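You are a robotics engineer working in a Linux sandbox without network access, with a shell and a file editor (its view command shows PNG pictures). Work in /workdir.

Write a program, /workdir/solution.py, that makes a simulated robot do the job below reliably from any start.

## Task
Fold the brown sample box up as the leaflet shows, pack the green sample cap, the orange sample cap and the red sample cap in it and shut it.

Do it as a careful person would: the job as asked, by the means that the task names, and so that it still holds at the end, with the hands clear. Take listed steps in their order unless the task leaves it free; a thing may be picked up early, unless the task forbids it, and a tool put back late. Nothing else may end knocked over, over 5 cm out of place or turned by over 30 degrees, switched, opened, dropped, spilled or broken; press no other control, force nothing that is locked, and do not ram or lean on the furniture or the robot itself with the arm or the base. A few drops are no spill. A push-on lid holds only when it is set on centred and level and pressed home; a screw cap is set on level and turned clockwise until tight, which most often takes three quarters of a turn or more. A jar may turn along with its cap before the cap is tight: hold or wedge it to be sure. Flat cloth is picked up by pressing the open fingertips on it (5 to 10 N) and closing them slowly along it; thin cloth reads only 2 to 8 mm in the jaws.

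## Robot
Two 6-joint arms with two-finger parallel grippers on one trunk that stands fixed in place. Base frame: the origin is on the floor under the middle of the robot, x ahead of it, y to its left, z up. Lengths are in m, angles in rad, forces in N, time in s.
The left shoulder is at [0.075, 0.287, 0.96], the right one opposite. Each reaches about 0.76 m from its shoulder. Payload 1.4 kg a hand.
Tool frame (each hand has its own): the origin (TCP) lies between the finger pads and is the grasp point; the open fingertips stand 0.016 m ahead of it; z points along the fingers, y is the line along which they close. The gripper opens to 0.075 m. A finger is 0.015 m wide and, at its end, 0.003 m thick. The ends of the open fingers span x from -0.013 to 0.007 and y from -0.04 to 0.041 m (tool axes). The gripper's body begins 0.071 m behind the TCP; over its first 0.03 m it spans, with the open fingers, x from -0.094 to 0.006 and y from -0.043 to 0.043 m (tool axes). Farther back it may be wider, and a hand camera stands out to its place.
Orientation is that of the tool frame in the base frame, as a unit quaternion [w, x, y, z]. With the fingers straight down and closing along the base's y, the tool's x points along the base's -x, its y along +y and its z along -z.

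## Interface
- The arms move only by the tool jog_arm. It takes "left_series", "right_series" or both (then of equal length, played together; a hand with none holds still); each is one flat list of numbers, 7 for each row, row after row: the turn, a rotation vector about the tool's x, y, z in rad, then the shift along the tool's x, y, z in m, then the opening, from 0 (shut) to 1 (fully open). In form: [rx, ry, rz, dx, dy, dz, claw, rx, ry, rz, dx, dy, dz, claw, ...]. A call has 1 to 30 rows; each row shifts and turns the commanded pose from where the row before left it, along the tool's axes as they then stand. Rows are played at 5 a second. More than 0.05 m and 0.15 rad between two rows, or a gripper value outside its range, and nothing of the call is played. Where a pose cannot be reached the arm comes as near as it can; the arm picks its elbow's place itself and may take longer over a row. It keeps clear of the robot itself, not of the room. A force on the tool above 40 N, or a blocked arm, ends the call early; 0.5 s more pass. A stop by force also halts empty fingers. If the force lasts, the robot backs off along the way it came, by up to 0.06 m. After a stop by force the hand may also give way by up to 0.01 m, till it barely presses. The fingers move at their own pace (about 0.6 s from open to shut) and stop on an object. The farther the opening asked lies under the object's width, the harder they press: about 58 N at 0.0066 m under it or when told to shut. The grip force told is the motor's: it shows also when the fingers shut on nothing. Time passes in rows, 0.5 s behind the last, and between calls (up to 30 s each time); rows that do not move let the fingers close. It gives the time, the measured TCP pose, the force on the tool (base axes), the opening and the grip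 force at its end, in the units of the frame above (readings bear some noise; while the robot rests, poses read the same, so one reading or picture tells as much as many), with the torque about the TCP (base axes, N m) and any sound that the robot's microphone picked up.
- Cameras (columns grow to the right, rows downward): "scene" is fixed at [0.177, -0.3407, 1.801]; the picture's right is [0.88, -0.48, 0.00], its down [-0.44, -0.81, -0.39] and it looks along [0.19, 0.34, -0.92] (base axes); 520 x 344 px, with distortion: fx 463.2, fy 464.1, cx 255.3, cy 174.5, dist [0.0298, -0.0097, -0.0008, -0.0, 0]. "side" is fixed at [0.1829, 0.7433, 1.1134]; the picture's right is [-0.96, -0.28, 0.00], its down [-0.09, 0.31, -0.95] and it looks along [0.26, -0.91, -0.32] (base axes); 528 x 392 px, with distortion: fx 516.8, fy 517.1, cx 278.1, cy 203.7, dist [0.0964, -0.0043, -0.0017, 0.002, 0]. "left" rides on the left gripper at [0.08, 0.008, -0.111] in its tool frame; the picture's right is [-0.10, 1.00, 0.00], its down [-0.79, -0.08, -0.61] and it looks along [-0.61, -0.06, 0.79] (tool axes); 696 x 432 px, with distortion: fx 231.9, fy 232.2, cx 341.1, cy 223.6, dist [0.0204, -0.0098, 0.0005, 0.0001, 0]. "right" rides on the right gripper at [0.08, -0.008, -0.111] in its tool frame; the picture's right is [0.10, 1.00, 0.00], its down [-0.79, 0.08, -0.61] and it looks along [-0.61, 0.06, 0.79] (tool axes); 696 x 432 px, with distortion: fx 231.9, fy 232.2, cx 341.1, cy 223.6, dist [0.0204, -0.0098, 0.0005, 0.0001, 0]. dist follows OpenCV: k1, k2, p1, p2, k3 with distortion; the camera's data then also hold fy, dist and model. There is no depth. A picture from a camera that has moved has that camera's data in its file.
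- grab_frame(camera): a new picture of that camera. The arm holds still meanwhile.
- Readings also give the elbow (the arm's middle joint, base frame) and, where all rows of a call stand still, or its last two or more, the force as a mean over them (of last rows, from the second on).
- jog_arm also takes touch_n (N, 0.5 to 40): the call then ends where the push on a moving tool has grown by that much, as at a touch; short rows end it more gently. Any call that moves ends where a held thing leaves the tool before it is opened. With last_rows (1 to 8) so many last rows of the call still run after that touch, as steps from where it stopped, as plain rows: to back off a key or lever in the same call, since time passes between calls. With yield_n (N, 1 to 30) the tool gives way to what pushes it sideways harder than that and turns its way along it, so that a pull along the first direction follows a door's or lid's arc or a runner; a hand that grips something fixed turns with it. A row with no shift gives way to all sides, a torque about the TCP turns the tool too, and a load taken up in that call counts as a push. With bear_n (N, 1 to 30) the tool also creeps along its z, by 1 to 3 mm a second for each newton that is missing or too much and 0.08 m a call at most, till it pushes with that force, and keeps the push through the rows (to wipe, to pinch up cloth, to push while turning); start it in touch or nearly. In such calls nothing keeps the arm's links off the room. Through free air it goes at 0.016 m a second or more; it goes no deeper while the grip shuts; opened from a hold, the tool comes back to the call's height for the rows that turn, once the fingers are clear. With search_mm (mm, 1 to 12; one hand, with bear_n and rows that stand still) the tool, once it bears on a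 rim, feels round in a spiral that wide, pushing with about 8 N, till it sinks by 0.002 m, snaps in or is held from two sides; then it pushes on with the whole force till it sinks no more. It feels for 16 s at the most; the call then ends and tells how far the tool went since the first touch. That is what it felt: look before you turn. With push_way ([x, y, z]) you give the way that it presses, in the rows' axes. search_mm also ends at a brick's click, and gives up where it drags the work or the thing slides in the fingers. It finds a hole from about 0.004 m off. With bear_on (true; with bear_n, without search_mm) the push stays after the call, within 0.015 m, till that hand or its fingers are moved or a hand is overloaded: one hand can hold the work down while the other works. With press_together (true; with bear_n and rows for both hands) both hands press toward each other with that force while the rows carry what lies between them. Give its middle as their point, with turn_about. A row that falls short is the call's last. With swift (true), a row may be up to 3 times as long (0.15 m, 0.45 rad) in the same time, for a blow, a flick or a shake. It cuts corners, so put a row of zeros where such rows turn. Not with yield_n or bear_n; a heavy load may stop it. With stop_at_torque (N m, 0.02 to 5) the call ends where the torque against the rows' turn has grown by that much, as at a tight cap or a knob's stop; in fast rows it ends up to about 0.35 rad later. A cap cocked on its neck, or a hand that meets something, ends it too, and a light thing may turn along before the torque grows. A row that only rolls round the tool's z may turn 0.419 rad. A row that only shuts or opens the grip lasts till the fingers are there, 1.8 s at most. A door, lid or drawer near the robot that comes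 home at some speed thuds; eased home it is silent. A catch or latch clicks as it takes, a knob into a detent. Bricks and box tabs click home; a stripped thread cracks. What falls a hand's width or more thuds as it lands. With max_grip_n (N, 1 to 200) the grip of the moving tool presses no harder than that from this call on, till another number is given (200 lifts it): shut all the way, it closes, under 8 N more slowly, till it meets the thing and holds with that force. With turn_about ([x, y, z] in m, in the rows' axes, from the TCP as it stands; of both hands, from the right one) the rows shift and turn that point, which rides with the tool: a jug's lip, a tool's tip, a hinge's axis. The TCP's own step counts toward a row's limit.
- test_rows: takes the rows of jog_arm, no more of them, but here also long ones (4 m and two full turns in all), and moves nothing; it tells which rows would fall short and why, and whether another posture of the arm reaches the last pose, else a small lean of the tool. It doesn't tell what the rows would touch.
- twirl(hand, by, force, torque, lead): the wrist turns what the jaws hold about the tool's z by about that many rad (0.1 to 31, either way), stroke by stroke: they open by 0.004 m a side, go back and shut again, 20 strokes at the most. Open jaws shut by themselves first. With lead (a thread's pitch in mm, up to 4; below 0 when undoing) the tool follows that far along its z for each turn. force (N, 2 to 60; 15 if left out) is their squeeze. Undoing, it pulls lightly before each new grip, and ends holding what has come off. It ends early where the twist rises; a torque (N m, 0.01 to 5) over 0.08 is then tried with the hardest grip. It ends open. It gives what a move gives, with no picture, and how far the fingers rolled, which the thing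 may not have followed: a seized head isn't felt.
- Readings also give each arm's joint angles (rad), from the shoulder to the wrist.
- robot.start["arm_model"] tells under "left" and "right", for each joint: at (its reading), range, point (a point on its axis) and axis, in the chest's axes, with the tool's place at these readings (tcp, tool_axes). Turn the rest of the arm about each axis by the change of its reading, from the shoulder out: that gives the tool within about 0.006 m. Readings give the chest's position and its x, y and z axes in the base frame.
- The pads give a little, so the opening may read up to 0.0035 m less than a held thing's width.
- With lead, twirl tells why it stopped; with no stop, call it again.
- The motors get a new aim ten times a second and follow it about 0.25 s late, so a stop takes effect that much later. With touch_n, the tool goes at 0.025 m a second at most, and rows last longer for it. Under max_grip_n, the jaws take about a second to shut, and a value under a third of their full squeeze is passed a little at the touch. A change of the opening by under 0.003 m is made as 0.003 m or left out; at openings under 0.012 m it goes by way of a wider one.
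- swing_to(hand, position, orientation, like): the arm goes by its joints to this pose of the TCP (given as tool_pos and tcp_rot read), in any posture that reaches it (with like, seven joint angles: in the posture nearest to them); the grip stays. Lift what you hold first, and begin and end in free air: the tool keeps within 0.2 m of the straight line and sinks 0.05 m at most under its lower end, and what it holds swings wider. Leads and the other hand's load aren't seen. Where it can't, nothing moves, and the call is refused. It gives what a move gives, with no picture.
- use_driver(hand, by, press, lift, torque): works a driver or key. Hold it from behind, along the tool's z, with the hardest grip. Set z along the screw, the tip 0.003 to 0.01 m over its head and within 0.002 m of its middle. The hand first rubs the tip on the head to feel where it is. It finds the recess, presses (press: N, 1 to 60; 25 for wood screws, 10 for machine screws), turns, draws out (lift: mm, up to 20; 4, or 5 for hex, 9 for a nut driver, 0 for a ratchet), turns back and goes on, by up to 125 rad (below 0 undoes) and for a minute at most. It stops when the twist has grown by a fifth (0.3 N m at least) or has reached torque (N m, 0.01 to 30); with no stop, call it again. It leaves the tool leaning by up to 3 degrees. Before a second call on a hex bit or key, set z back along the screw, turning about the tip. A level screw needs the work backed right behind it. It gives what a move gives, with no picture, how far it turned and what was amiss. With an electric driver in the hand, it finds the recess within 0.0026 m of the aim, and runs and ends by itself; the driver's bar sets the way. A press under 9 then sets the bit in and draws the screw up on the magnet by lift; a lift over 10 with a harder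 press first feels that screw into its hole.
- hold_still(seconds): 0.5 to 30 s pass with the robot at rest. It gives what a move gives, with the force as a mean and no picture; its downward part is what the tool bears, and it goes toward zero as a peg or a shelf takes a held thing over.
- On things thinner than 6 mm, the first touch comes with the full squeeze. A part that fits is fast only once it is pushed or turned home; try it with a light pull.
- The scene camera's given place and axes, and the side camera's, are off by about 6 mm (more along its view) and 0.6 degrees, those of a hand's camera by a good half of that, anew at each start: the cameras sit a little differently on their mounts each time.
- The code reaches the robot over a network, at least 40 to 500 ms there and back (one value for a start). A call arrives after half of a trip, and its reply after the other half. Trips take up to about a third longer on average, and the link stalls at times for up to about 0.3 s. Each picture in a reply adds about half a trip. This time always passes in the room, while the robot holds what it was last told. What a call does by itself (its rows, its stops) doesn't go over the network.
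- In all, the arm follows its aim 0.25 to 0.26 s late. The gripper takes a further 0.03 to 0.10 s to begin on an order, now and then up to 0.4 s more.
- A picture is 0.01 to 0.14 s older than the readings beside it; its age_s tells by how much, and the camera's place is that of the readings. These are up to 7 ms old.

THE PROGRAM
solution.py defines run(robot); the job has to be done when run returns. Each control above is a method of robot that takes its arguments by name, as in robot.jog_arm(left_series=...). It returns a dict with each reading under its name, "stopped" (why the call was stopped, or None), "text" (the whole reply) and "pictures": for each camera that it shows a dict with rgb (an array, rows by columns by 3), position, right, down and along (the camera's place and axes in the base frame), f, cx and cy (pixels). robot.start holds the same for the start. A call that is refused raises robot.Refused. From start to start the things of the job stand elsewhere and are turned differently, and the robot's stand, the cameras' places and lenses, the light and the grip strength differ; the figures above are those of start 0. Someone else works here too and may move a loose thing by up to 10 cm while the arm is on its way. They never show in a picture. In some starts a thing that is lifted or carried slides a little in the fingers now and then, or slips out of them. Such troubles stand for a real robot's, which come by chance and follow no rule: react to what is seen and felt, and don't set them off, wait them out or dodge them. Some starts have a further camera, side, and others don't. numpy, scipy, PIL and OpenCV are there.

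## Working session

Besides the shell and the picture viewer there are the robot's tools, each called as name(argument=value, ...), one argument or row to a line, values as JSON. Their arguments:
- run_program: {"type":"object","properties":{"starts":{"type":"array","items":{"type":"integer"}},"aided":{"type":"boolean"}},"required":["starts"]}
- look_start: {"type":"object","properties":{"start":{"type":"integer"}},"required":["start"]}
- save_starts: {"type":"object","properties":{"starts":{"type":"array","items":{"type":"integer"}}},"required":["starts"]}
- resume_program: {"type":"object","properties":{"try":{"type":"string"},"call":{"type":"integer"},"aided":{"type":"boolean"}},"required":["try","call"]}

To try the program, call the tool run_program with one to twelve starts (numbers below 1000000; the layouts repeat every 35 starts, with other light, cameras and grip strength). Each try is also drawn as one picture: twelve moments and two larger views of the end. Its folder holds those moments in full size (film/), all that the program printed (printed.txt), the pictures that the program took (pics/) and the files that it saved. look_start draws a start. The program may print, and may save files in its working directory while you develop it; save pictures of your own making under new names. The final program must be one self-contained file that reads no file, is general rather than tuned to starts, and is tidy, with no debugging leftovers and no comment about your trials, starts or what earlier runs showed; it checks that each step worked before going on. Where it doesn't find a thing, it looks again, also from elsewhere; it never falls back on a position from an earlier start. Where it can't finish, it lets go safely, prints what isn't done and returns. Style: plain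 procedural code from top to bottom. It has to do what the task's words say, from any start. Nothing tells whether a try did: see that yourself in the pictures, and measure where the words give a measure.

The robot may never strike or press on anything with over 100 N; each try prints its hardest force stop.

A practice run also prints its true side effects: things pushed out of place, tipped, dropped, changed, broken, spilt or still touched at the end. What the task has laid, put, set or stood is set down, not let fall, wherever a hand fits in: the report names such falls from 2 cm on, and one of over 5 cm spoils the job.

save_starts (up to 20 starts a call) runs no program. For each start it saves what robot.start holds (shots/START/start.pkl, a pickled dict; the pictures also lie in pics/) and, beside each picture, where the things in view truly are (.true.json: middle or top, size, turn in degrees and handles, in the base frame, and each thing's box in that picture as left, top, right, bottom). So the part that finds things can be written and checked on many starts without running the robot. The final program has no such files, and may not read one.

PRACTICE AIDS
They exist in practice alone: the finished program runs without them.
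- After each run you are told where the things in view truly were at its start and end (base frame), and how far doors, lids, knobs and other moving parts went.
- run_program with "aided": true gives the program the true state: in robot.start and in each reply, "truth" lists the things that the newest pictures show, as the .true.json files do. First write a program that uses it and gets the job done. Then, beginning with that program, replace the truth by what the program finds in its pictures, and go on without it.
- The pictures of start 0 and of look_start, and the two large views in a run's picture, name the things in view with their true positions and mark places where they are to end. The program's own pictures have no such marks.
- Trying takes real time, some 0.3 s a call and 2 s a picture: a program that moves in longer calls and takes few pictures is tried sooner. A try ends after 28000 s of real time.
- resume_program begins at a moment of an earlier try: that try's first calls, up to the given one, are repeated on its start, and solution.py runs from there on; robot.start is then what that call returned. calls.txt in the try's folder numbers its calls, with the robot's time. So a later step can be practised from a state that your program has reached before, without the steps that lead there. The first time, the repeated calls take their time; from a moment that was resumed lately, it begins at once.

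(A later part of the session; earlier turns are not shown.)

```bash
cd /workdir && ls && cat lib3.py
```

```text
cal.py
callat.sh
d2.py
design.py
dry.py
exp
fit0.py
geo.py
kin.py
last.sh
lg.py
lib0.py
lib1.py
lib2.py
lib3.py
mk.sh
mont.py
out.txt
pics
probe.pkl
runs
s2.sh
shots
show.sh
solution.py
start0
t.py
t2.py
v
vis.py
import numpy as np, cv2, json, pickle
from scipy.spatial.transform import Rotation as Rot
from scipy.optimize import least_squares
from scipy.ndimage import map_coordinates, gaussian_filter1d
np.set_printoptions(precision=4, suppress=True, linewidth=200)
OUT=open('out.txt','w')
def P(*a): print(*a,file=OUT,flush=True)
def rv(v): return Rot.from_rotvec(np.asarray(v,float)).as_matrix()
def q2m(q): return Rot.from_quat([q[1],q[2],q[3],q[0]]).as_matrix()
def m2q(R):
    x,y,z,w=Rot.from_matrix(R).as_quat(); return [float(w),float(x),float(y),float(z)]
def lg(R): return Rot.from_matrix(R).as_rotvec()
RD=np.diag([-1.,1,-1])
def Rz(a): c,s=np.cos(a),np.sin(a); return np.array([[c,-s,0],[s,c,0],[0,0,1]])
def Ry(a): c,s=np.cos(a),np.sin(a); return np.array([[c,0,s],[0,1,0],[-s,0,c]])
def Rx(a): c,s=np.cos(a),np.sin(a); return np.array([[1,0,0],[0,c,-s],[0,s,c]])
D=np.radians
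R0=np.array([[0,0,1.],[0,1,0],[-1,0,0]])
LO=np.array([-2.58,-1.535,0.035,-1.535,0.035,-2.059]); HI=np.array([3.01,2.059,3.054,1.535,3.106,2.059])
def ik(h,p,R):
    s=1 if h=='left' else -1
    W=np.asarray(p)-R@[0.044,0,0.1663]-[0.06,0.3*s,0.96]
    a1=np.arctan2(W[1],W[0]); M=Rz(-a1)@R@R0.T
    a5=np.arcsin(np.clip(M[1,0],-1,1)); phi=np.arctan2(-M[2,0],M[0,0]); a6=np.arctan2(-M[1,2],M[1,1])
    r=np.hypot(W[0],W[1])-0.02-0.074*np.cos(phi); z=W[2]+0.074*np.sin(phi)
    l1,l2=0.264,np.hypot(0.245,0.06); d=np.hypot(r,z)
    c=(d*d-l1*l1-l2*l2)/(2*l1*l2)
    if abs(c)>1: return None
    e=np.arccos(c); q2=np.arctan2(r,z)-np.arctan2(l2*np.sin(e),l1+l2*np.cos(e)); q3=e+np.arctan2(0.06,0.245)
    return np.array([-s*a1,q2,q3,phi-q2-q3+np.pi/2,np.pi/2+s*a5,-s*a6])
def margin(h,p,R):
    q=ik(h,p,R)
    if q is None: return -1
    return min(np.min(q-LO),np.min(HI-q),q[2]-0.24)
def fk(h,q):
    s=1 if h=='left' else -1
    R=Rz(-s*q[0]); p=np.array([0.06,0.3*s,0.96])+R@[0.02,0,0]
    R=R@Ry(q[1]); p=p+R@[0,0,0.264]
    R=R@Ry(q[2]-np.pi/2); p=p+R@[0.245,0,0.06]
    R=R@Ry(q[3]); p=p+R@[0.074,0,0]
    R=R@Rz(s*(q[4]-np.pi/2))@Rx(-s*q[5])@R0
    return p+R@[0.044,0,0.1663],R
def ori(yaw,pitch=0,roll=0):
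    "fingers down, camera looking toward yaw; pitch>0 points the fingers toward yaw; roll about the heading"
    return Rz(D(yaw))@Rx(D(roll))@Ry(-D(pitch))@RD
HANDS=('left','right'); SG={'left':1,'right':-1}
BAND=D([0.3,1.05,0.8,0.9,0.65,0.6])
TIP=np.array([0.001,0,0.016])
CAMR={'left':rv([-0.4963,-0.5477,1.6016]),'right':rv([-0.5335,-0.4838,1.4154])}
CAMP={'left':np.array([0.0804,0.0078,-0.111]),'right':np.array([0.0804,-0.0079,-0.111])}
class S: pass
LOG=[]
def joints(h): return np.delete(S.r[h+'_joint angles'],2)
def init(robot):
    S.robot=robot; S.r=robot.start; S.cmd={}; S.lag={}; S.claw={}; S.qd={}; S.dir={}; S.dq={}; S.off={}; S.aim={}; S.mount={}; S.pt={h:TIP for h in HANDS}; S.F={h:np.zeros(3) for h in HANDS}
    for h in HANDS:
        S.cmd[h]=(np.array(S.r[h+'_tool_pos']), q2m(S.r[h+'_tcp_rot'])); S.claw[h]=min(1,S.r[h+'_gripper_width']/0.075)
        S.lag[h]=np.array([BAND,BAND]); S.qd[h]=joints(h); S.dir[h]=np.zeros(6); S.dq[h]=np.zeros(6); S.off[h]=np.zeros(3); S.mount[h]=np.zeros(6); S.aim[h]=true(h)
    S.box=np.zeros(3)
def true(h,q=None):
    p,R=fk(h,(joints(h) if q is None else q)+S.dq[h]); return p+S.off[h]+R@S.pt[h],R
def solve(h,p,R):
    q=ik(h,p-R@S.pt[h]-S.off[h],R)
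    if q is None: raise RuntimeError(f'{h} out of reach {p}')
    q=q-S.dq[h]
    if np.any(q<LO+0.03) or np.any(q>HI-0.03) or q[2]<0.3: raise RuntimeError(f'{h} joint limit {p} {np.degrees(q)}')
    return q
def row(h,qc,claw):
    p0,Ra=S.cmd[h]; p,R=fk(h,qc); d=Ra.T@(p-p0); w=lg(Ra.T@R)
    k=min(1,0.049/max(np.linalg.norm(d),1e-9),0.148/max(np.linalg.norm(w),1e-9)); d*=k; w*=k
    S.cmd[h]=(p0+Ra@d,Ra@rv(w)); S.claw[h]=claw
    return [float(x) for x in (*w,*d,claw)]
KP=np.array([80,80,80,10,10,10.])
def qrow(h,q,claw,F):
    d=q-S.qd[h]; S.dir[h]=np.clip(S.dir[h]+d/D(0.15),-1,1); S.qd[h]=q
    return (np.clip(q+np.where(S.dir[h]>0,*S.lag[h])*S.dir[h]+(jac(h,q,S.pt[h])[:3].T@F/KP if F.any() else 0),LO+[0.02,0.02,0.25,0.02,0.02,0.02],HI-0.02),claw)
def play(plan,**kw):
    S.heard=''
    while len(next(iter(plan.values()))):
        idle={h:(ik(h,*S.cmd[h]),S.claw[h]) for h in HANDS if h not in plan}
        S.r=S.robot.jog_arm(**{h+'_series':sum([row(h,*e) for e in r[:30]],[]) for h,r in plan.items()},**kw); done=30
        extra=[l for l in S.r['text'].split('\n') if not l.startswith(('left_','right_','t:','chest','left joints','right joints','stops so far'))]
        if extra or S.r['stopped']: P('  !!',S.r['t'],[e[:230] for e in extra])
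        S.heard+=' '.join(e for e in extra if 'heard' in e)
        if any('out of reach' in e for e in extra): raise RuntimeError('unreachable')
        if S.r['stopped']:
            if 'left the tool' not in S.r['text']:
                for h in HANDS: rebase(h)
                return
            for h in HANDS: S.cmd[h]=(np.array(S.r[h+'_tool_pos']), q2m(S.r[h+'_tcp_rot']))
            n=len(next(iter(plan.values()))); done=min(int(S.r['text'].split('stopped in row ')[1].split()[0]),n)-1
            plan={h:r[:done]+[r[done]]+r[done:] for h,r in {**plan,**{h:[e]*n for h,e in idle.items()}}.items()}
        plan={h:r[done:] for h,r in plan.items()}
def servo(h,W,gain=0.6,fmax=14,axes=np.eye(3),**kw):
    for w in W:
        path({h:[w]},**kw); J=jac(h,joints(h),S.pt[h])[:3]
        F=S.F[h]+gain*np.linalg.solve(J/KP@J.T,axes@(S.aim[h][0]-true(h)[0])); S.F[h]=F*fmax/max(fmax,np.linalg.norm(F)); st(f'sv{np.round(Rz(-S.box[2])@S.F[h],1)}',h)
def learn(h):
    lag=(ik(h,*S.cmd[h])-joints(h))*S.dir[h]
    for j in np.flatnonzero(np.abs(S.dir[h])>0.99): S.lag[h][int(S.dir[h][j]<0),j]=np.clip(lag[j],0.2*BAND[j],2.6*BAND[j])
def settle(*hs,tol=0.0012,n=3):
    for i in range(n+1):
        for h in hs: learn(h); S.qd[h]=joints(h)
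        todo=[h for h in hs if np.linalg.norm(true(h)[0]-S.aim[h][0])>tol]
        if not todo or i==n: return i
        path({h:[()] for h in todo},hold=2)
def rebase(h):
    S.cmd[h]=(np.array(S.r[h+'_tool_pos']), q2m(S.r[h+'_tcp_rot'])); S.qd[h]=joints(h); S.dir[h]=np.zeros(6); S.aim[h]=true(h); S.F[h]=np.zeros(3)
def path(W,step=0.025,astep=0.11,hold=1,fstep=5,**kw):
    """W: hand -> list of (tip, R, claw, force, point); None keeps the value"""
    full={}
    for h,w in W.items():
        cur=(*S.aim[h],S.claw[h],S.F[h],S.pt[h]); full[h]=[cur]
        for e in w:
            e=tuple(e)+(None,)*(5-len(e))
            cur=tuple(c if x is None else x for x,c in zip(e,cur)); full[h].append((np.asarray(cur[0],float),cur[1],cur[2],np.asarray(cur[3],float)*np.ones(3),cur[4]))
    rows={h:[] for h in W}; K=len(next(iter(W.values())))
    for k in range(K):
        n=max(max(np.linalg.norm(f[k+1][0]-f[k][0])/step,np.linalg.norm(f[k+1][4]-f[k][4])/step,np.linalg.norm(lg(f[k][1].T@f[k+1][1]))/astep,np.linalg.norm(f[k+1][3]-f[k][3])/fstep) for f in full.values()); n=max(1,int(np.ceil(n-1e-6)))
        for h,f in full.items():
            (p0,Ra,c0,F0,t0),(p1,Rb,c1,F1,t1)=f[k],f[k+1]; w=lg(Ra.T@Rb)
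            for i in list(range(1,n+1))+[n]*(hold if k==K-1 else 0):
                S.pt[h]=t0+(t1-t0)*i/n; rows[h].append(qrow(h,solve(h,p0+(p1-p0)*i/n,Ra@rv(w*i/n)),c1,F0+(F1-F0)*i/n))
    for h in W: S.aim[h]=full[h][-1][:2]; S.F[h]=full[h][-1][3]
    play(rows,**kw)
def travel(W,hold=2,**kw):
    "joint-space move; W: hand -> (tip,R,claw)"
    q1={h:solve(h,*w[:2]) for h,w in W.items()}; q0=dict(S.qd); n=1
    for h in W:
        ps=[fk(h,q0[h]+(q1[h]-q0[h])*t) for t in np.linspace(0,1,11)]
        n=max(n,*[10*max(np.linalg.norm(b[0]-a[0])/0.04,np.linalg.norm(lg(a[1].T@b[1]))/0.125) for a,b in zip(ps,ps[1:])])
    n=int(np.ceil(n))
    rows={h:[qrow(h,q0[h]+(q1[h]-q0[h])*min(1,i/n),S.claw[h] if w[2] is None else w[2],np.zeros(3)) for i in range(1,n+1+hold)] for h,w in W.items()}
    for h,w in W.items(): S.aim[h]=(np.asarray(w[0],float),w[1]); S.F[h]=np.zeros(3)
    play(rows,**kw)
UP=np.array([0,0,1.])
def home(*hs):
    travel({h:(np.array([0.33,SG[h]*0.30,0.90]),ori(0),None) for h in hs},hold=0)
def rebox():
    T=[]
    for c in ('side','scene'):
        grab(c); T+=[t for t in S.last['truth'] if t['name'] not in [k['name'] for k in T]]
    S.T=T; b=truebox(T); P('box',b[:2],np.degrees(b[2]).round(1),' '.join(f"{short(t['name'][17:])}{t['now']:.0f}" for t in sorted(T,key=lambda t:t['name']) if 'now' in t and abs(t['now'])>0.5)); S.box=b
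def go(h,p=None,R=None,c=None,F=None,**kw): path({h:[(p,R,c,F)]},**kw)
def V(u,v,z): return Rz(S.box[2])@np.array([u,v,z],float)
def grab(c):
    S.last=S.robot.grab_frame(camera=c); return S.last['pictures'][c]
def B(u,v,z=0):
    "box frame, mm, z above the table"
    return np.r_[S.box[:2],0.74]+Rz(S.box[2])@np.array([u,v,z])/1000
def inB(p): return Rz(-S.box[2])@(p-np.r_[S.box[:2],0.74])*1000
def O(yaw,pitch=0,roll=0): return Rz(S.box[2])@ori(yaw,pitch,roll)
GEO={'front wall':(-87.4,0),'back wall':(87.1,0),'inner wall':(-134.5,0),'left back ear':(86.6,121.9),'right back ear':(86.6,-121.9),'left front ear':(-89,122),'right front ear':(-89,-122),'left side':(0,122.1),'right side':(0,-122.1),'wall top':(-111.2,0),'lid':(169.3,0),'left lid wing':(171.7,112.3),'right lid wing':(171.7,-112.3)}
PIV={'front wall':(-66.7,0),'back wall':(66.6,0),'left side':(0,101.5),'right side':(0,-101.5)}
def truebox(truth):
    A=[(0,0) for t in truth if t['name']=='brown sample box'];Bb=[t['centre'][:2] for t in truth if t['name']=='brown sample box']
    for t in truth:
        n=t['name'][17:]
        if n in PIV: A.append(PIV[n]);Bb.append(t['pivot'][:2])
    if len(A)<2: return None
    A=np.array(A)/1e3;Bb=np.array(Bb); a=A-A.mean(0);b=Bb-Bb.mean(0)
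    y=np.arctan2((a[:,0]*b[:,1]-a[:,1]*b[:,0]).sum(),(a*b).sum())
    return np.r_[Bb.mean(0)-Rz(y)[:2,:2]@A.mean(0),y]
def short(n): return ''.join(w[0] for w in n.split()).upper() if ' ' in n else n
def st(tag,*hs,r=None):
    T=(r or S.r).get('truth',[]); s=f"{tag:10s} t{S.r['t']:.0f}"
    for h in hs:
        p,R=true(h); s+=f" {h[0]}{np.round(inB(p),1)} e{np.round(inB(p)-inB(S.aim[h][0]),1)} r{np.round(np.degrees(lg(R@S.aim[h][1].T)),1)} w{S.r[h+'_gripper_width']*1e3:.0f} g{S.r.get(h+'_gripper_force',0):.0f} F{np.round(S.r.get(h+'_mean force',S.r[h+'_force']))}"
    s+=' '+' '.join(f"{short(t['name'][17:])}{t['now']:.0f}" for t in sorted(T,key=lambda t:t['name']) if 'now' in t and abs(t['now'])>0.5)
    b=truebox(T)
    if b is not None:
        bx=[t for t in T if t['name']=='brown sample box']
        s+=f" box{np.round(inB(np.r_[b[:2],0])[:2])} {np.degrees(b[2]-S.box[2]):.1f}"+(f" z{bx[0]['centre'][2]*1e3-741:.0f} tilt{bx[0]['tilt']}" if bx and (bx[0]['tilt'] or bx[0]['centre'][2]>0.7425) else '')
    P(s)
def cal0():
    S.dq={'left':D([0.16,0.15,1.33,-2.16,-0.1,2.39]),'right':D([-0.07,0.27,0.93,-4.23,-1.04,-0.59])}
    S.off={'left':np.array([1.4,2.3,5.8])/1e3,'right':np.array([-7,-1.1,3.1])/1e3}
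    S.off['right'][2]+=0.002
    for h in HANDS: S.aim[h]=true(h)
def jac(h,q,pt=np.zeros(3)):
    p,R=fk(h,q); J=np.zeros((6,6))
    for j in range(6):
        p1,R1=fk(h,q+1e-5*np.eye(6)[j]); J[:3,j]=(p1+R1@pt-p-R@pt)/1e-5; J[3:,j]=lg(R1@R.T)/1e-5
    return J
def use(h,y=0,x=1,z=16):
    pt=np.array([x,y,z])/1e3; p,R=S.aim[h]; S.aim[h]=(p+R@(pt-S.pt[h]),R); S.pt[h]=pt
def ang(n):
    T=[t['now'] for t in S.r.get('truth',[]) if t['name'][17:]==n]
    return T[0] if T else None
def sync(h):
    p,R=fk(h,joints(h)); S.r=S.robot.swing_to(hand=h,position=[float(x) for x in p],orientation=m2q(R)); q=ik(h,p,R)
    S.cmd[h]=(p,R); S.qd[h]=q; S.dir[h]=np.zeros(6); S.aim[h]=true(h,q); S.F[h]=np.zeros(3)
def resume(robot):
    if 'left_tool_pos' not in robot.start: robot.start=robot.hold_still(seconds=0.5)
    init(robot); cal0()
    for h in HANDS: sync(h)
    rebox()
def L(yaw,lu=0,lv=0): return rv(V(D(lv),-D(lu),0))@O(yaw)
```

```bash
cd /workdir && cat exp/p3.py exp/p4.py exp/p5.py exp/p6.py exp/e37.py; cat s2.sh show.sh mk.sh
```

```text
def snap(c,name):
    cv2.imwrite(name+'.png',grab(c)['rgb'][:,:,::-1])
def A(n):
    T=[t['now'] for t in S.T if t['name'][17:]==n] if 'DRY' not in globals() else [20]
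    return T[0] if T else 0
def hover(h,p,R,c=0,up=0.012,high=0.05,n=2,**kw):
    travel({h:(p+max(high,up+0.02)*UP,R,c)},hold=0,**kw); go(h,p+up*UP,step=0.015,hold=3); return settle(h,n=n)
def hold(h,u,v,R,N=14):
    use(h); hover(h,B(u,v,3),R,high=0.075,n=0,max_grip_n=200)
    path({h:[(B(u,v,3),),(None,None,None,-N*UP)]},hold=1,step=0.005,fstep=2.5); st('hold',h)
def unhold(h):
    path({h:[(None,None,None,0),(S.aim[h][0]+0.075*UP,)]},fstep=7,hold=0)
def width(h): return S.r[h+'_gripper_width']*1e3
def frame(n,psi,yaw):
    n=np.array([*n,0.]); ax=V(*np.cross(n,UP)); R0=O(yaw,psi)
    return n,lambda r: rv(ax*D(r))@R0
def pinch(h,H,n,ell,yaw,psi,grip=10,press=16,top=32):
    n,R=frame(n,psi,yaw); k=-np.sign(R(0)[:,1]@V(*n)); a=66-ell; x=1 if abs(psi)<8 else 5; pt=lambda w: np.array([x,k*(w/2+1.5),16])/1e3
    p=B(*(np.array([*H,3])-a*n))
    use(h,k*37.5,x); hover(h,p,R(-3.8),c=72/75,max_grip_n=200)
    path({h:[(p,),(None,None,None,-press*UP)]},hold=1,step=0.005,fstep=3); st('press',h)
    path({h:[(None,None,40/75,None,pt(63))]},hold=2,max_grip_n=grip); st('pinch',h)
    path({h:[(p,R(top),None,None,pt(47))]},astep=0.09,hold=0); st('rolled',h)
    path({h:[(p,None,1,None,pt(72)),(p,None,None,0),(p+0.01*UP,),(p+0.05*UP,R(5))]},fstep=10,hold=0,max_grip_n=200); st('up',h)
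def fold(h,H,n,ell,yaw,psi,shift,top=152,wait=8,th0=28,w=30,rg=19,lift=0,rest=90):
    n,R=frame(n,psi,yaw); k=np.sign(R(0)[:,1]@V(*n)); x=1 if abs(psi)<8 else 5; pt=lambda w: np.array([x,k*w/2,16])/1e3
    Q=lambda s,z: B(*(np.array([*H,z])+n*s))
    def arc(th,out): return (Q(rg*np.cos(D(th))+out,3+rg*np.sin(D(th))+lift*np.clip((th-th0)/(top-th0),0,1)),R(th-90))
    use(h,k*w/2,x)
    travel({h:(Q(ell+8,60),R(th0-90),w/75)},hold=0,max_grip_n=200); go(h,Q(ell+8,7),step=0.015,hold=3); settle(h,n=2); st('before',h)
    path({h:[(Q(ell+2,4.5),),(Q(rg+2,4.5),)]},step=0.006,hold=2); st('fork',h); snap(h,f'fork{S.r["t"]:.0f}')
    path({h:[(None,None,None,None,pt(w-14)),(None,None,0,None,pt(-8))]},hold=2,max_grip_n=50); st('grip',h); use(h,0,x)
    path({h:[arc(a,shift*(a-th0)/(top-th0)) for a in np.linspace(th0+10,top,8)]},hold=2); st('over',h); snap('side',f'over{S.r["t"]:.0f}')
    S.r=S.robot.hold_still(seconds=wait)
    path({h:[arc(a,shift*(a-rest)/(top-rest)) for a in np.linspace(top,rest,5)]},hold=1); st('back',h)
    path({h:[(None,None,0.4),(),(Q(0,ell+30+lift),)]},hold=0); st('free',h)
def crease(h,name,H,n,ell,yaw,tp,psip,tf,psif,shift,**kw):
    t=np.abs(np.array(n[::-1]))
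    for i in range(1 if 'DRY' in globals() else 5):
        if sum(A(k) for k in name.split(","))>=19 and 'DRY' not in globals(): break
        pinch(h,np.array(H)+t*tp,n,ell,yaw,psip); home(h); rebox()
    fold(h,np.array(H)+t*tf,n,ell,yaw,psif,shift,**kw); home(h); rebox()
def take(h,p,R,w=30,grip=40):
    use(h); hover(h,p,R,c=w/75,up=0.03,n=1,max_grip_n=200); go(h,p,step=0.012,hold=2); go(h,c=0,hold=2,max_grip_n=grip); st('take',h)
def leave(h,w=30,up=0.05):
    p,R=S.aim[h]; path({h:[(None,None,w/75),(),(p-R[:,2]*up,)]},hold=0,max_grip_n=200)
def ear(h,s,e,a0,top=152,r=33,wait=8,psi=0):
    def arc(a,k=1): d=np.array([e*np.cos(D(a)),-s*np.sin(D(a))]); return (B(*(np.array([e*63.2,s*102.2])+r*d),24),L(np.degrees(np.arctan2(d[1],d[0])),psi*np.clip(1-a/90,0,1)))
    take(h,arc(a0/2-5)[0],arc(a0)[1],w=40)
    path({h:[arc(a) for a in np.linspace(a0+10,top,9)]},hold=2,astep=0.14); st('over',h); snap('scene',f'ear{S.r["t"]:.0f}')
    S.r=S.robot.hold_still(seconds=wait)
    path({h:[arc(a) for a in np.linspace(top,90,4)]},hold=1,astep=0.14); st('back',h); leave(h); st('free',h)
def carry(h,pt,yaw,goal,psi=0):
    take(h,B(*pt),O(yaw,psi)); b0=S.box.copy(); W=[]
    for t in np.linspace(0.1,1,10):
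        S.box=b0+(np.array([goal[0],goal[1],D(goal[2])])-b0)*t; W.append((B(*pt)+0.002*UP,O(yaw,psi)))
    path({h:W},hold=2); st('carried',h); leave(h)
def chain(f,t,i,r,off=0):
    "point on the inner wall, (inward, up) from the front crease"
    d=lambda a: np.array([-np.cos(D(a)),np.sin(D(a))]); a=f+t+i; m=np.array([-np.sin(D(a)),-np.cos(D(a))])
    return np.array([0,1.5])+41*d(f)+6.8*d(f+t)+r*d(a)+off*m,m
def frontup(h,v,psi,th0=28,w=30):
    n,R=frame((-1,0),psi,-90); k=np.sign(R(0)[:,1]@V(*n)); x=5; pt=lambda w: np.array([x,k*w/2,16])/1e3
    Q=lambda s,z: B(-66.7+s,v,z)
    use(h,k*w/2,x)
    travel({h:(Q(-96,60),R(th0-90),w/75)},hold=0,max_grip_n=200); go(h,Q(-96,7),step=0.015,hold=3); settle(h,n=2); st('before',h)
    path({h:[(Q(-90,4.5),),(Q(-66,4.5),)]},step=0.006,hold=2); st('fork',h)
    path({h:[(None,None,None,None,pt(w-14)),(None,None,0,None,pt(-8))]},hold=2,max_grip_n=50); st('grip',h); use(h,0,x)
    def arc(f,t,F): p,m=chain(f,t,0,15); return (Q(*p),R(f+t-90),None,V(np.sin(D(f)),0,np.cos(D(f)))*F)
    path({h:[arc(f,20-f/10,3.5) for f in np.linspace(12,93,8)]},hold=2); st('up',h); snap('side','frontup')
    S.r=S.robot.hold_still(seconds=6)
    path({h:[arc(f,20-f/10,0) for f in np.linspace(90,55,4)]},hold=1); st('back',h); leave(h,up=0.045); st('free',h)
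def rollover(h,v,psi,r=27):
    n,R=frame((-1,0),psi,-90); k=-np.sign(R(0)[:,1]@V(*n)); x=5; pt=lambda w: np.array([x,k*(w/2+1.5),16])/1e3
    def wp(f,t,i,lean,w,F,off=3):
        p,m=chain(f,t,i,r,off); return (B(-66.7+p[0],v,p[1]),R(-lean),w/75,-V(m[0],0,m[1])*F,pt(w))
    a=wp(52,16,0,50,45,0,14); use(h,k*24,x); go(h,a[0]+V(-0.02,0,0.04),a[1],a[2],hold=0); go(h,a[0],hold=2); st('start',h)
    path({h:[wp(55,20,0,50,45,0),wp(72,22,0,48,45,1.5),wp(90,25,0,45,45,3)]},step=0.012,hold=1); st('upright',h)
    path({h:[wp(90,42,0,42,45,4.5),wp(90,60,0,38,45,4.5),wp(90,75,0,30,42,5),wp(90,90,0,22,40,5.5)]},step=0.01,hold=1); st('level',h); snap('side','level')
    lo=lambda z,w,lean,F: (B(-66.7+w,v,z),R(-lean),w/75,-F*UP,pt(w))
    path({h:[lo(36,35,12,7),lo(26,33,4,8),lo(16,32,0,8),lo(7,31,0,8)]},step=0.008,hold=2,max_grip_n=40); st('down',h); snap('side','down')
    path({h:[lo(7,w,0,2) for w in (26,21,16,10)]},step=0.008,hold=1); st('in',h)
    go(h,c=0,hold=2); st('squeezed',h); snap(h,'squeezed')
    go(h,F=0,hold=0); leave(h,w=35); st('free',h)
def rollover(h,v,psi,r=27,fresh=True):
    n,R=frame((-1,0),psi,-90); k=-np.sign(R(0)[:,1]@V(*n)); x=5; pt=lambda w: np.array([x,k*(w/2+1.5),16])/1e3
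    def wp(f,t,i,lean,w,F,off=3):
        p,m=chain(f,t,i,r,off); return (B(-66.7+p[0],v,p[1]),R(-lean),w/75,-V(m[0],0,m[1])*F,pt(w))
    if fresh:
        a=wp(52,16,0,50,45,0,14); use(h,k*24,x); go(h,a[0]+V(-0.02,0,0.04),a[1],a[2],hold=0); go(h,a[0],hold=2); st('start',h)
        path({h:[wp(55,20,0,50,45,0),wp(72,22,0,48,45,1.5),wp(90,25,0,45,45,3),wp(90,42,0,42,45,4.5),wp(90,60,0,38,45,4.5),wp(90,75,0,30,42,5),wp(90,90,0,22,40,5.5)]},step=0.01,hold=0); st('level',h)
    else:
        use(h,k*23,x); hover(h,B(-70,v,52),R(-35),c=43/75,up=0,max_grip_n=200); st('start',h)
        path({h:[(B(-50,v,54),R(-30),None,V(2,0,0)),(B(-31,v,48),R(-24),41/75,V(3,0,0),pt(41))]},step=0.01,hold=1); st('level',h)
    lo=lambda z,w,lean,F: (B(-66.7+w,v,z),R(-lean),w/75,-F*UP,pt(w))
    path({h:[lo(36,35,12,7),lo(26,33,4,8),lo(18,31,0,7),lo(14,29,0,6.5)]},step=0.008,hold=2,max_grip_n=60); st('down',h)
    path({h:[lo(13,w,0,6) for w in (25,21,16,10)]},step=0.008,hold=1); st('in',h)
    go(h,c=0,hold=3); st('squeezed',h)
    go(h,c=0,hold=3,max_grip_n=9); st('relaxed',h)
    for F in (12,18,24):
        go(h,F=-F*UP,fstep=3,hold=2); st('pull',h)
    go(h,F=0,hold=0); leave(h,w=35,up=0.06); st('free',h)
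def latch(h):
    use(h,0,5); R=O(-90,12); Q=lambda z,u=-62: B(u,0,z)
    hover(h,Q(46),R,c=0,max_grip_n=200)
    path({h:[(Q(45),),(None,None,None,-22*UP)]},fstep=3,step=0.005,hold=2); st('press',h)
    go(h,F=0,hold=0); go(h,Q(80)); st('free',h)
def dr(a): return np.array([np.cos(D(a)),0,np.sin(D(a))])
def lidpt(b,l,s,d=0,v=0): return B(*(np.array([66.6,v,1.5])+41*dr(b)+s*dr(b+l)+d*dr(b+l+90)))
def holdtop(h,N=15):
    use(h,0,3); p=B(-62.5,0,44); hover(h,p,L(-90,35,-10),c=0,max_grip_n=200)
    path({h:[(p,),(None,None,None,-N*UP)]},hold=1,step=0.005,fstep=2.5); go(h,F=V(2.5,0,-N)); st('hold',h)
def lidup(h,top=55,psi=30):
    n,R=frame((1,0),psi,-90); v=-10
    take(h,lidpt(0,0,123,20,v),R(0),w=40)
    path({h:[(lidpt(b,0,123,20,v),R(0.8*b)) for b in np.linspace(8,top,6)]},hold=2); st('lifted',h)
    S.r=S.robot.hold_still(seconds=3)
    path({h:[(lidpt(b,0,123,20,v),R(0.8*b)) for b in np.linspace(top,0.56*top,3)]},hold=1); st('back',h); leave(h,w=40,up=0.04); st('free',h)
def lidpush(h,A0,A1,s=90,psi=25,step=15):
    n,R=frame((1,0),psi,-90); use(h,0,4)
    def wp(a,d=-3,F=1.5): b=min(a,90); return (lidpt(b,a-b,s,d),R(-np.interp(a,[30,90,135,180],[66,55,30,10])),0,V(*dr(a+90))*F)
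    if A0<100:
        p,Ra=wp(A0,-15)[:2]; far=p-Ra[:,2]*0.06
        travel({h:(far+0.08*UP,Ra,0)},hold=0); path({h:[(far,),(p,)]},hold=2); st('behind',h)
    for a in np.arange(A0,A1,step):
        path({h:[wp(x) for x in np.linspace(a,min(a+step,A1),4)[1:]]},hold=1,step=0.012); st(f'A{min(a+step,A1)}',h)
    return wp
def lidwp(a,s=90,d=-3,F=1.5,psi=25,du=0):
    n,R=frame((1,0),psi,-90); b=min(a,90)
    return (lidpt(b,a-b,s,d)+V(du/1e3,0,0),R(-np.interp(a,[30,90,135,180],[62,52,30,10])),0,V(*dr(a+90))*F)
def lidunder(h):
    use(h,0,4); R=lidwp(0)[1]
    travel({h:(B(262,0,70),R,0)},hold=0,max_grip_n=200); go(h,B(255,0,13),step=0.015,hold=3); settle(h,n=1); st('behind',h)
    path({h:[(B(200,0,13),),lidwp(15),lidwp(30)]},step=0.012,hold=1); st('under',h)
def lidpush(h,A0,A1,step=15,**kw):
    for a in np.arange(A0,A1,step):
        path({h:[lidwp(x,**kw) for x in np.linspace(a,min(a+step,A1),4)[1:]]},hold=1,step=0.012); st(f'A{min(a+step,A1)}',h)
def flatten(h,psi=15,r=24):
    n,R=frame((1,0),psi,-90); use(h,0,3)
    def wp(a,d=3,F=0): return (B(*(np.array([230.5,0,2])+r*dr(a)+d*dr(a-90))),R(-np.interp(a,[90,170],[35,10])),0,V(*dr(a+90))*F)
    hover(h,*wp(80,8)[:2],c=0,up=0,n=1,max_grip_n=200)
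    path({h:[wp(a,F=(a-90)/20) for a in (95,110,125,140,155,170)]+[wp(172,F=9)]},hold=2,step=0.008,fstep=3); st('flat',h)
    S.r=S.robot.hold_still(seconds=8)
    path({h:[wp(a) for a in (170,140,110,80)]+[(B(250,0,70),)]},hold=0,step=0.012); st('free',h)
def lidup(h,top=52,psi=38,LF=100):
    n,R=frame((1,0),psi,-90); v=-10; Q=lambda b: lidpt(b,0,123+20*np.cos(D(LF)),20*np.sin(D(LF)),v)
    take(h,Q(0),R(LF-90),w=40)
    path({h:[(Q(b),R(LF-90+0.8*b)) for b in np.linspace(8,top,6)]},hold=2); st('lifted',h)
    S.r=S.robot.hold_still(seconds=3)
    path({h:[(Q(b),R(LF-90+0.8*b)) for b in np.linspace(top,0.3*top,4)]},hold=1); st('back',h); leave(h,w=40,up=0.04); go(h,B(260,0,120),R(0),hold=0); st('free',h)
def rollover(h,v,psi,r=27,fresh=True):
    n,R=frame((-1,0),psi,-90); k=-np.sign(R(0)[:,1]@V(*n)); x=5; pt=lambda w: np.array([x,k*(w/2+1.5),16])/1e3
    def wp(f,t,i,lean,w,F,off=3):
        p,m=chain(f,t,i,r,off); return (B(-66.7+p[0],v,p[1]),R(-lean),w/75,-V(m[0],0,m[1])*F,pt(w))
    if fresh:
        a=wp(52,16,0,50,45,0,14); use(h,k*24,x); go(h,a[0]+V(-0.02,0,0.04),a[1],a[2],hold=0); go(h,a[0],hold=2); st('start',h)
        path({h:[wp(55,20,0,50,45,0),wp(72,22,0,48,45,1.5),wp(90,25,0,45,45,3),wp(90,42,0,42,45,4.5),wp(90,60,0,38,45,4.5),wp(90,75,0,30,42,5),wp(90,90,0,22,40,4)]},step=0.01,hold=0); st('level',h)
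    else:
        use(h,k*23,x); hover(h,B(-70,v,52),R(-35),c=43/75,up=0,max_grip_n=200); st('start',h)
        path({h:[(B(-50,v,54),R(-30),None,V(2,0,0)),(B(-31,v,48),R(-24),41/75,V(2,0,-1),pt(41))]},step=0.01,hold=1); st('level',h)
    lo=lambda z,w,lean: (B(-66.7+w,v,z),R(-lean),w/75,None,pt(w))
    servo(h,[lo(36,35,12),lo(28,33,4),lo(21,31,0),lo(16,29,0),lo(15,27,0)],step=0.008,hold=1,max_grip_n=200); st('down',h)
    path({h:[lo(14,w,0) for w in (23,19,15,10)]},step=0.008,hold=1); st('in',h)
    go(h,c=0,hold=1,max_grip_n=200); st('squeezed',h)
    go(h,c=0,hold=1,max_grip_n=12); st('relaxed',h)
    for F in (12,20,26,32):
        go(h,F=-F*UP,fstep=3,hold=2); st('pull',h)
        if 'click' in S.heard: break
    go(h,F=0,hold=0); leave(h,w=35,up=0.06); st('free',h)
def flaplid(h,psi=20,v=-10,th0=28,w=30,rg=19,top=78):
    n,R=frame((1,0),psi,-90); k=np.sign(R(0)[:,1]@V(*n)); x=5; pt=lambda w: np.array([x,k*w/2,16])/1e3
    Q=lambda s,z: B(230.5+s,v,z)
    use(h,k*w/2,x)
    travel({h:(Q(40,60),R(th0-90),w/75)},hold=0,max_grip_n=200); go(h,Q(40,7),step=0.015,hold=3); settle(h,n=2); st('before',h)
    path({h:[(Q(34,4.5),),(Q(rg+2,4.5),)]},step=0.006,hold=2); st('fork',h)
    path({h:[(None,None,None,None,pt(w-14)),(None,None,0,None,pt(-8))]},hold=2,max_grip_n=50); st('grip',h); use(h,0,x)
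    def arc(a,f,F=0): return (lidpt(0.82*a,0.18*a,123+rg*np.cos(D(f)),rg*np.sin(D(f)),v)+0.0015*UP,frame((1,0),psi+min(a,50)/3,-90)[1](a+f-90),None,V(*dr(a+90))*F)
    path({h:[arc(0,f) for f in np.linspace(th0+10,100,5)]},hold=1); st('flap',h); S.r=S.robot.hold_still(seconds=5)
    path({h:[arc(0,80),arc(0,58)]},hold=1); leave(h,w=30,up=0.05); st('free',h)
def winglift(h,top=50,p0=42,s=45):
    wp=lambda b: (lidpt(b,0,s,13,97),O(180,p0-0.86*b))
    take(h,*wp(0),w=30)
    servo(h,[wp(b) for b in np.linspace(12,top,4)],hold=1,fmax=6); snap('side','lid')
    S.r=S.robot.hold_still(seconds=6)
    path({h:[wp(b)+(None,0) for b in np.linspace(top,0.4*top,4)[1:]]},hold=1); st('back',h); leave(h,w=30,up=0.05); st('free',h)
def vwp(a,s,w,lean,F=1.3,d=-1.5,Fu=0,psi=33):
    n,R=frame((1,0),psi,-90); b=min(a,90); k=-np.sign(R(0)[:,1]@V(*n))
    return (lidpt(b,a-b,s,d),R(-lean),w/75,V(*dr(a+90))*F+V(Fu,0,0),np.array([4,k*(w/2+1.5),16])/1e3)
def shut(hl='left',hr='right'):
    use(hl,0,4); Ra=vwp(25,80,0,62,psi=20)[1]
    travel({hl:(B(285,0,90),Ra,0)},hold=0,max_grip_n=200); path({hl:[(B(265,0,25),),(B(205,0,18),)]},hold=1,step=0.015); st('behind',hl)
    path({hl:[vwp(a,np.interp(a,[20,75],[90,64]),0,np.interp(a,[30,90],[62,50]),F=1,psi=a/5+12) for a in (20,35,45,60,75,90)]},hold=1,step=0.015); st('A90',hl)
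    path({hl:[vwp(92,64,72,45)]},hold=3); st('open',hl); N=1.5
    def step(a,lean):
        nonlocal N
        w=vwp(a,62,72,lean,F=N); path({hl:[w]},hold=1,step=0.012); N=np.clip(N+0.25e3*(w[0]-true(hl)[0])@V(*dr(a+90)),0,4); st(f'A{a} N{N:.1f}',hl)
    for a,l in ((108,40),(124,36),(138,34),(147,33)): step(a,l)
    go(hr,F=0,hold=0); go(hr,B(-115,0,75),hold=0); use(hr,0,3); R=frame((-1,0),4,-90)[1](14); go(hr,B(-100,0,60),R,hold=0)
    for a in (154,160): step(a,33)
    go(hr,B(-90,0,50),hold=3); settle(hr,n=1); st('ready',hl,hr); snap('side','ready'); snap(hr,'readyr')
    for u,z,Fu,a,Fd in ((-76,49,0.5,160,0),(-68,47.5,1.5,161,0.7),(-61,47,2.5,162,1.5),(-56,47,3.5,163,2.2),(-55,47,4.5,165,3),(-56,47,4.5,169,4),(-57,47,4,173,5)):
        w=vwp(a,62,72,33,F=N+Fd,Fu=-0.8*Fu); path({hl:[w],hr:[(B(u,0,z),R,0,V(Fu,0,0))]},step=0.008,hold=2); st(f'{u}/{a}',hl,hr)
        if a in (161,163,165): snap('side',f'tuck{a}')
    path({hl:[vwp(175,62,72,30,F=N+3)],hr:[(B(-78,0,52),None,None,0)]},step=0.008,hold=2); st('in',hl,hr)
    go(hr,B(-110,0,110),hold=0); home(hr)
    path({hl:[vwp(180,62,72,22,F=10)]},step=0.008,hold=2,fstep=2.5); st('down',hl); snap('side','down'); S.r=S.robot.hold_still(seconds=8)
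    go(hl,F=0); go(hl,S.aim[hl][0]+V(0.004,0,0.01),hold=3); st('free',hl); go(hl,S.aim[hl][0]+V(0.02,0,0.07),hold=3); st('free',hl); home(hl); rebox(); S.r=S.robot.hold_still(seconds=20); rebox()
def run(robot):
    resume(robot)
    if A('front wall')<85 and 'DRY' not in globals(): return
    for i in range(5):
        if A('lid flap')>=17: break
        pinch('left',(230.5,0),(1,0),32,-90,0); home('left'); rebox()
    hold('right',8,-35,L(-90,33,0),N=15); flaplid('left'); winglift('left'); unhold('right'); home('left','right'); rebox(); holdtop('right'); shut()
#!/bin/bash
./show.sh | sed 's/ LBE\(8[0-9]\|90\)//; s/ RBE\(8[0-9]\|90\)//; s/ [LR]LW\(8[89]\|90\)//g; s/ FW\(89\|9[01]\) IW\(8[89]\|9[0123]\)//; s/ WT\(8[6789]\|90\)//; s/ w0 g4[0-9]//g' | grep -v -E '^(press|pinch|rolled|up) '
#!/bin/bash
date +%H:%M; cat $(./last.sh)/out.txt | sed 's/ [LR]FE[0-9]*//g; s/ [LR]S[89][0-9]//g; s/ r\[[^]]*\] w/ w/g; s/  */ /g' | cut -c1-260
#!/bin/bash
cat "$@" > /workdir/solution.py
```

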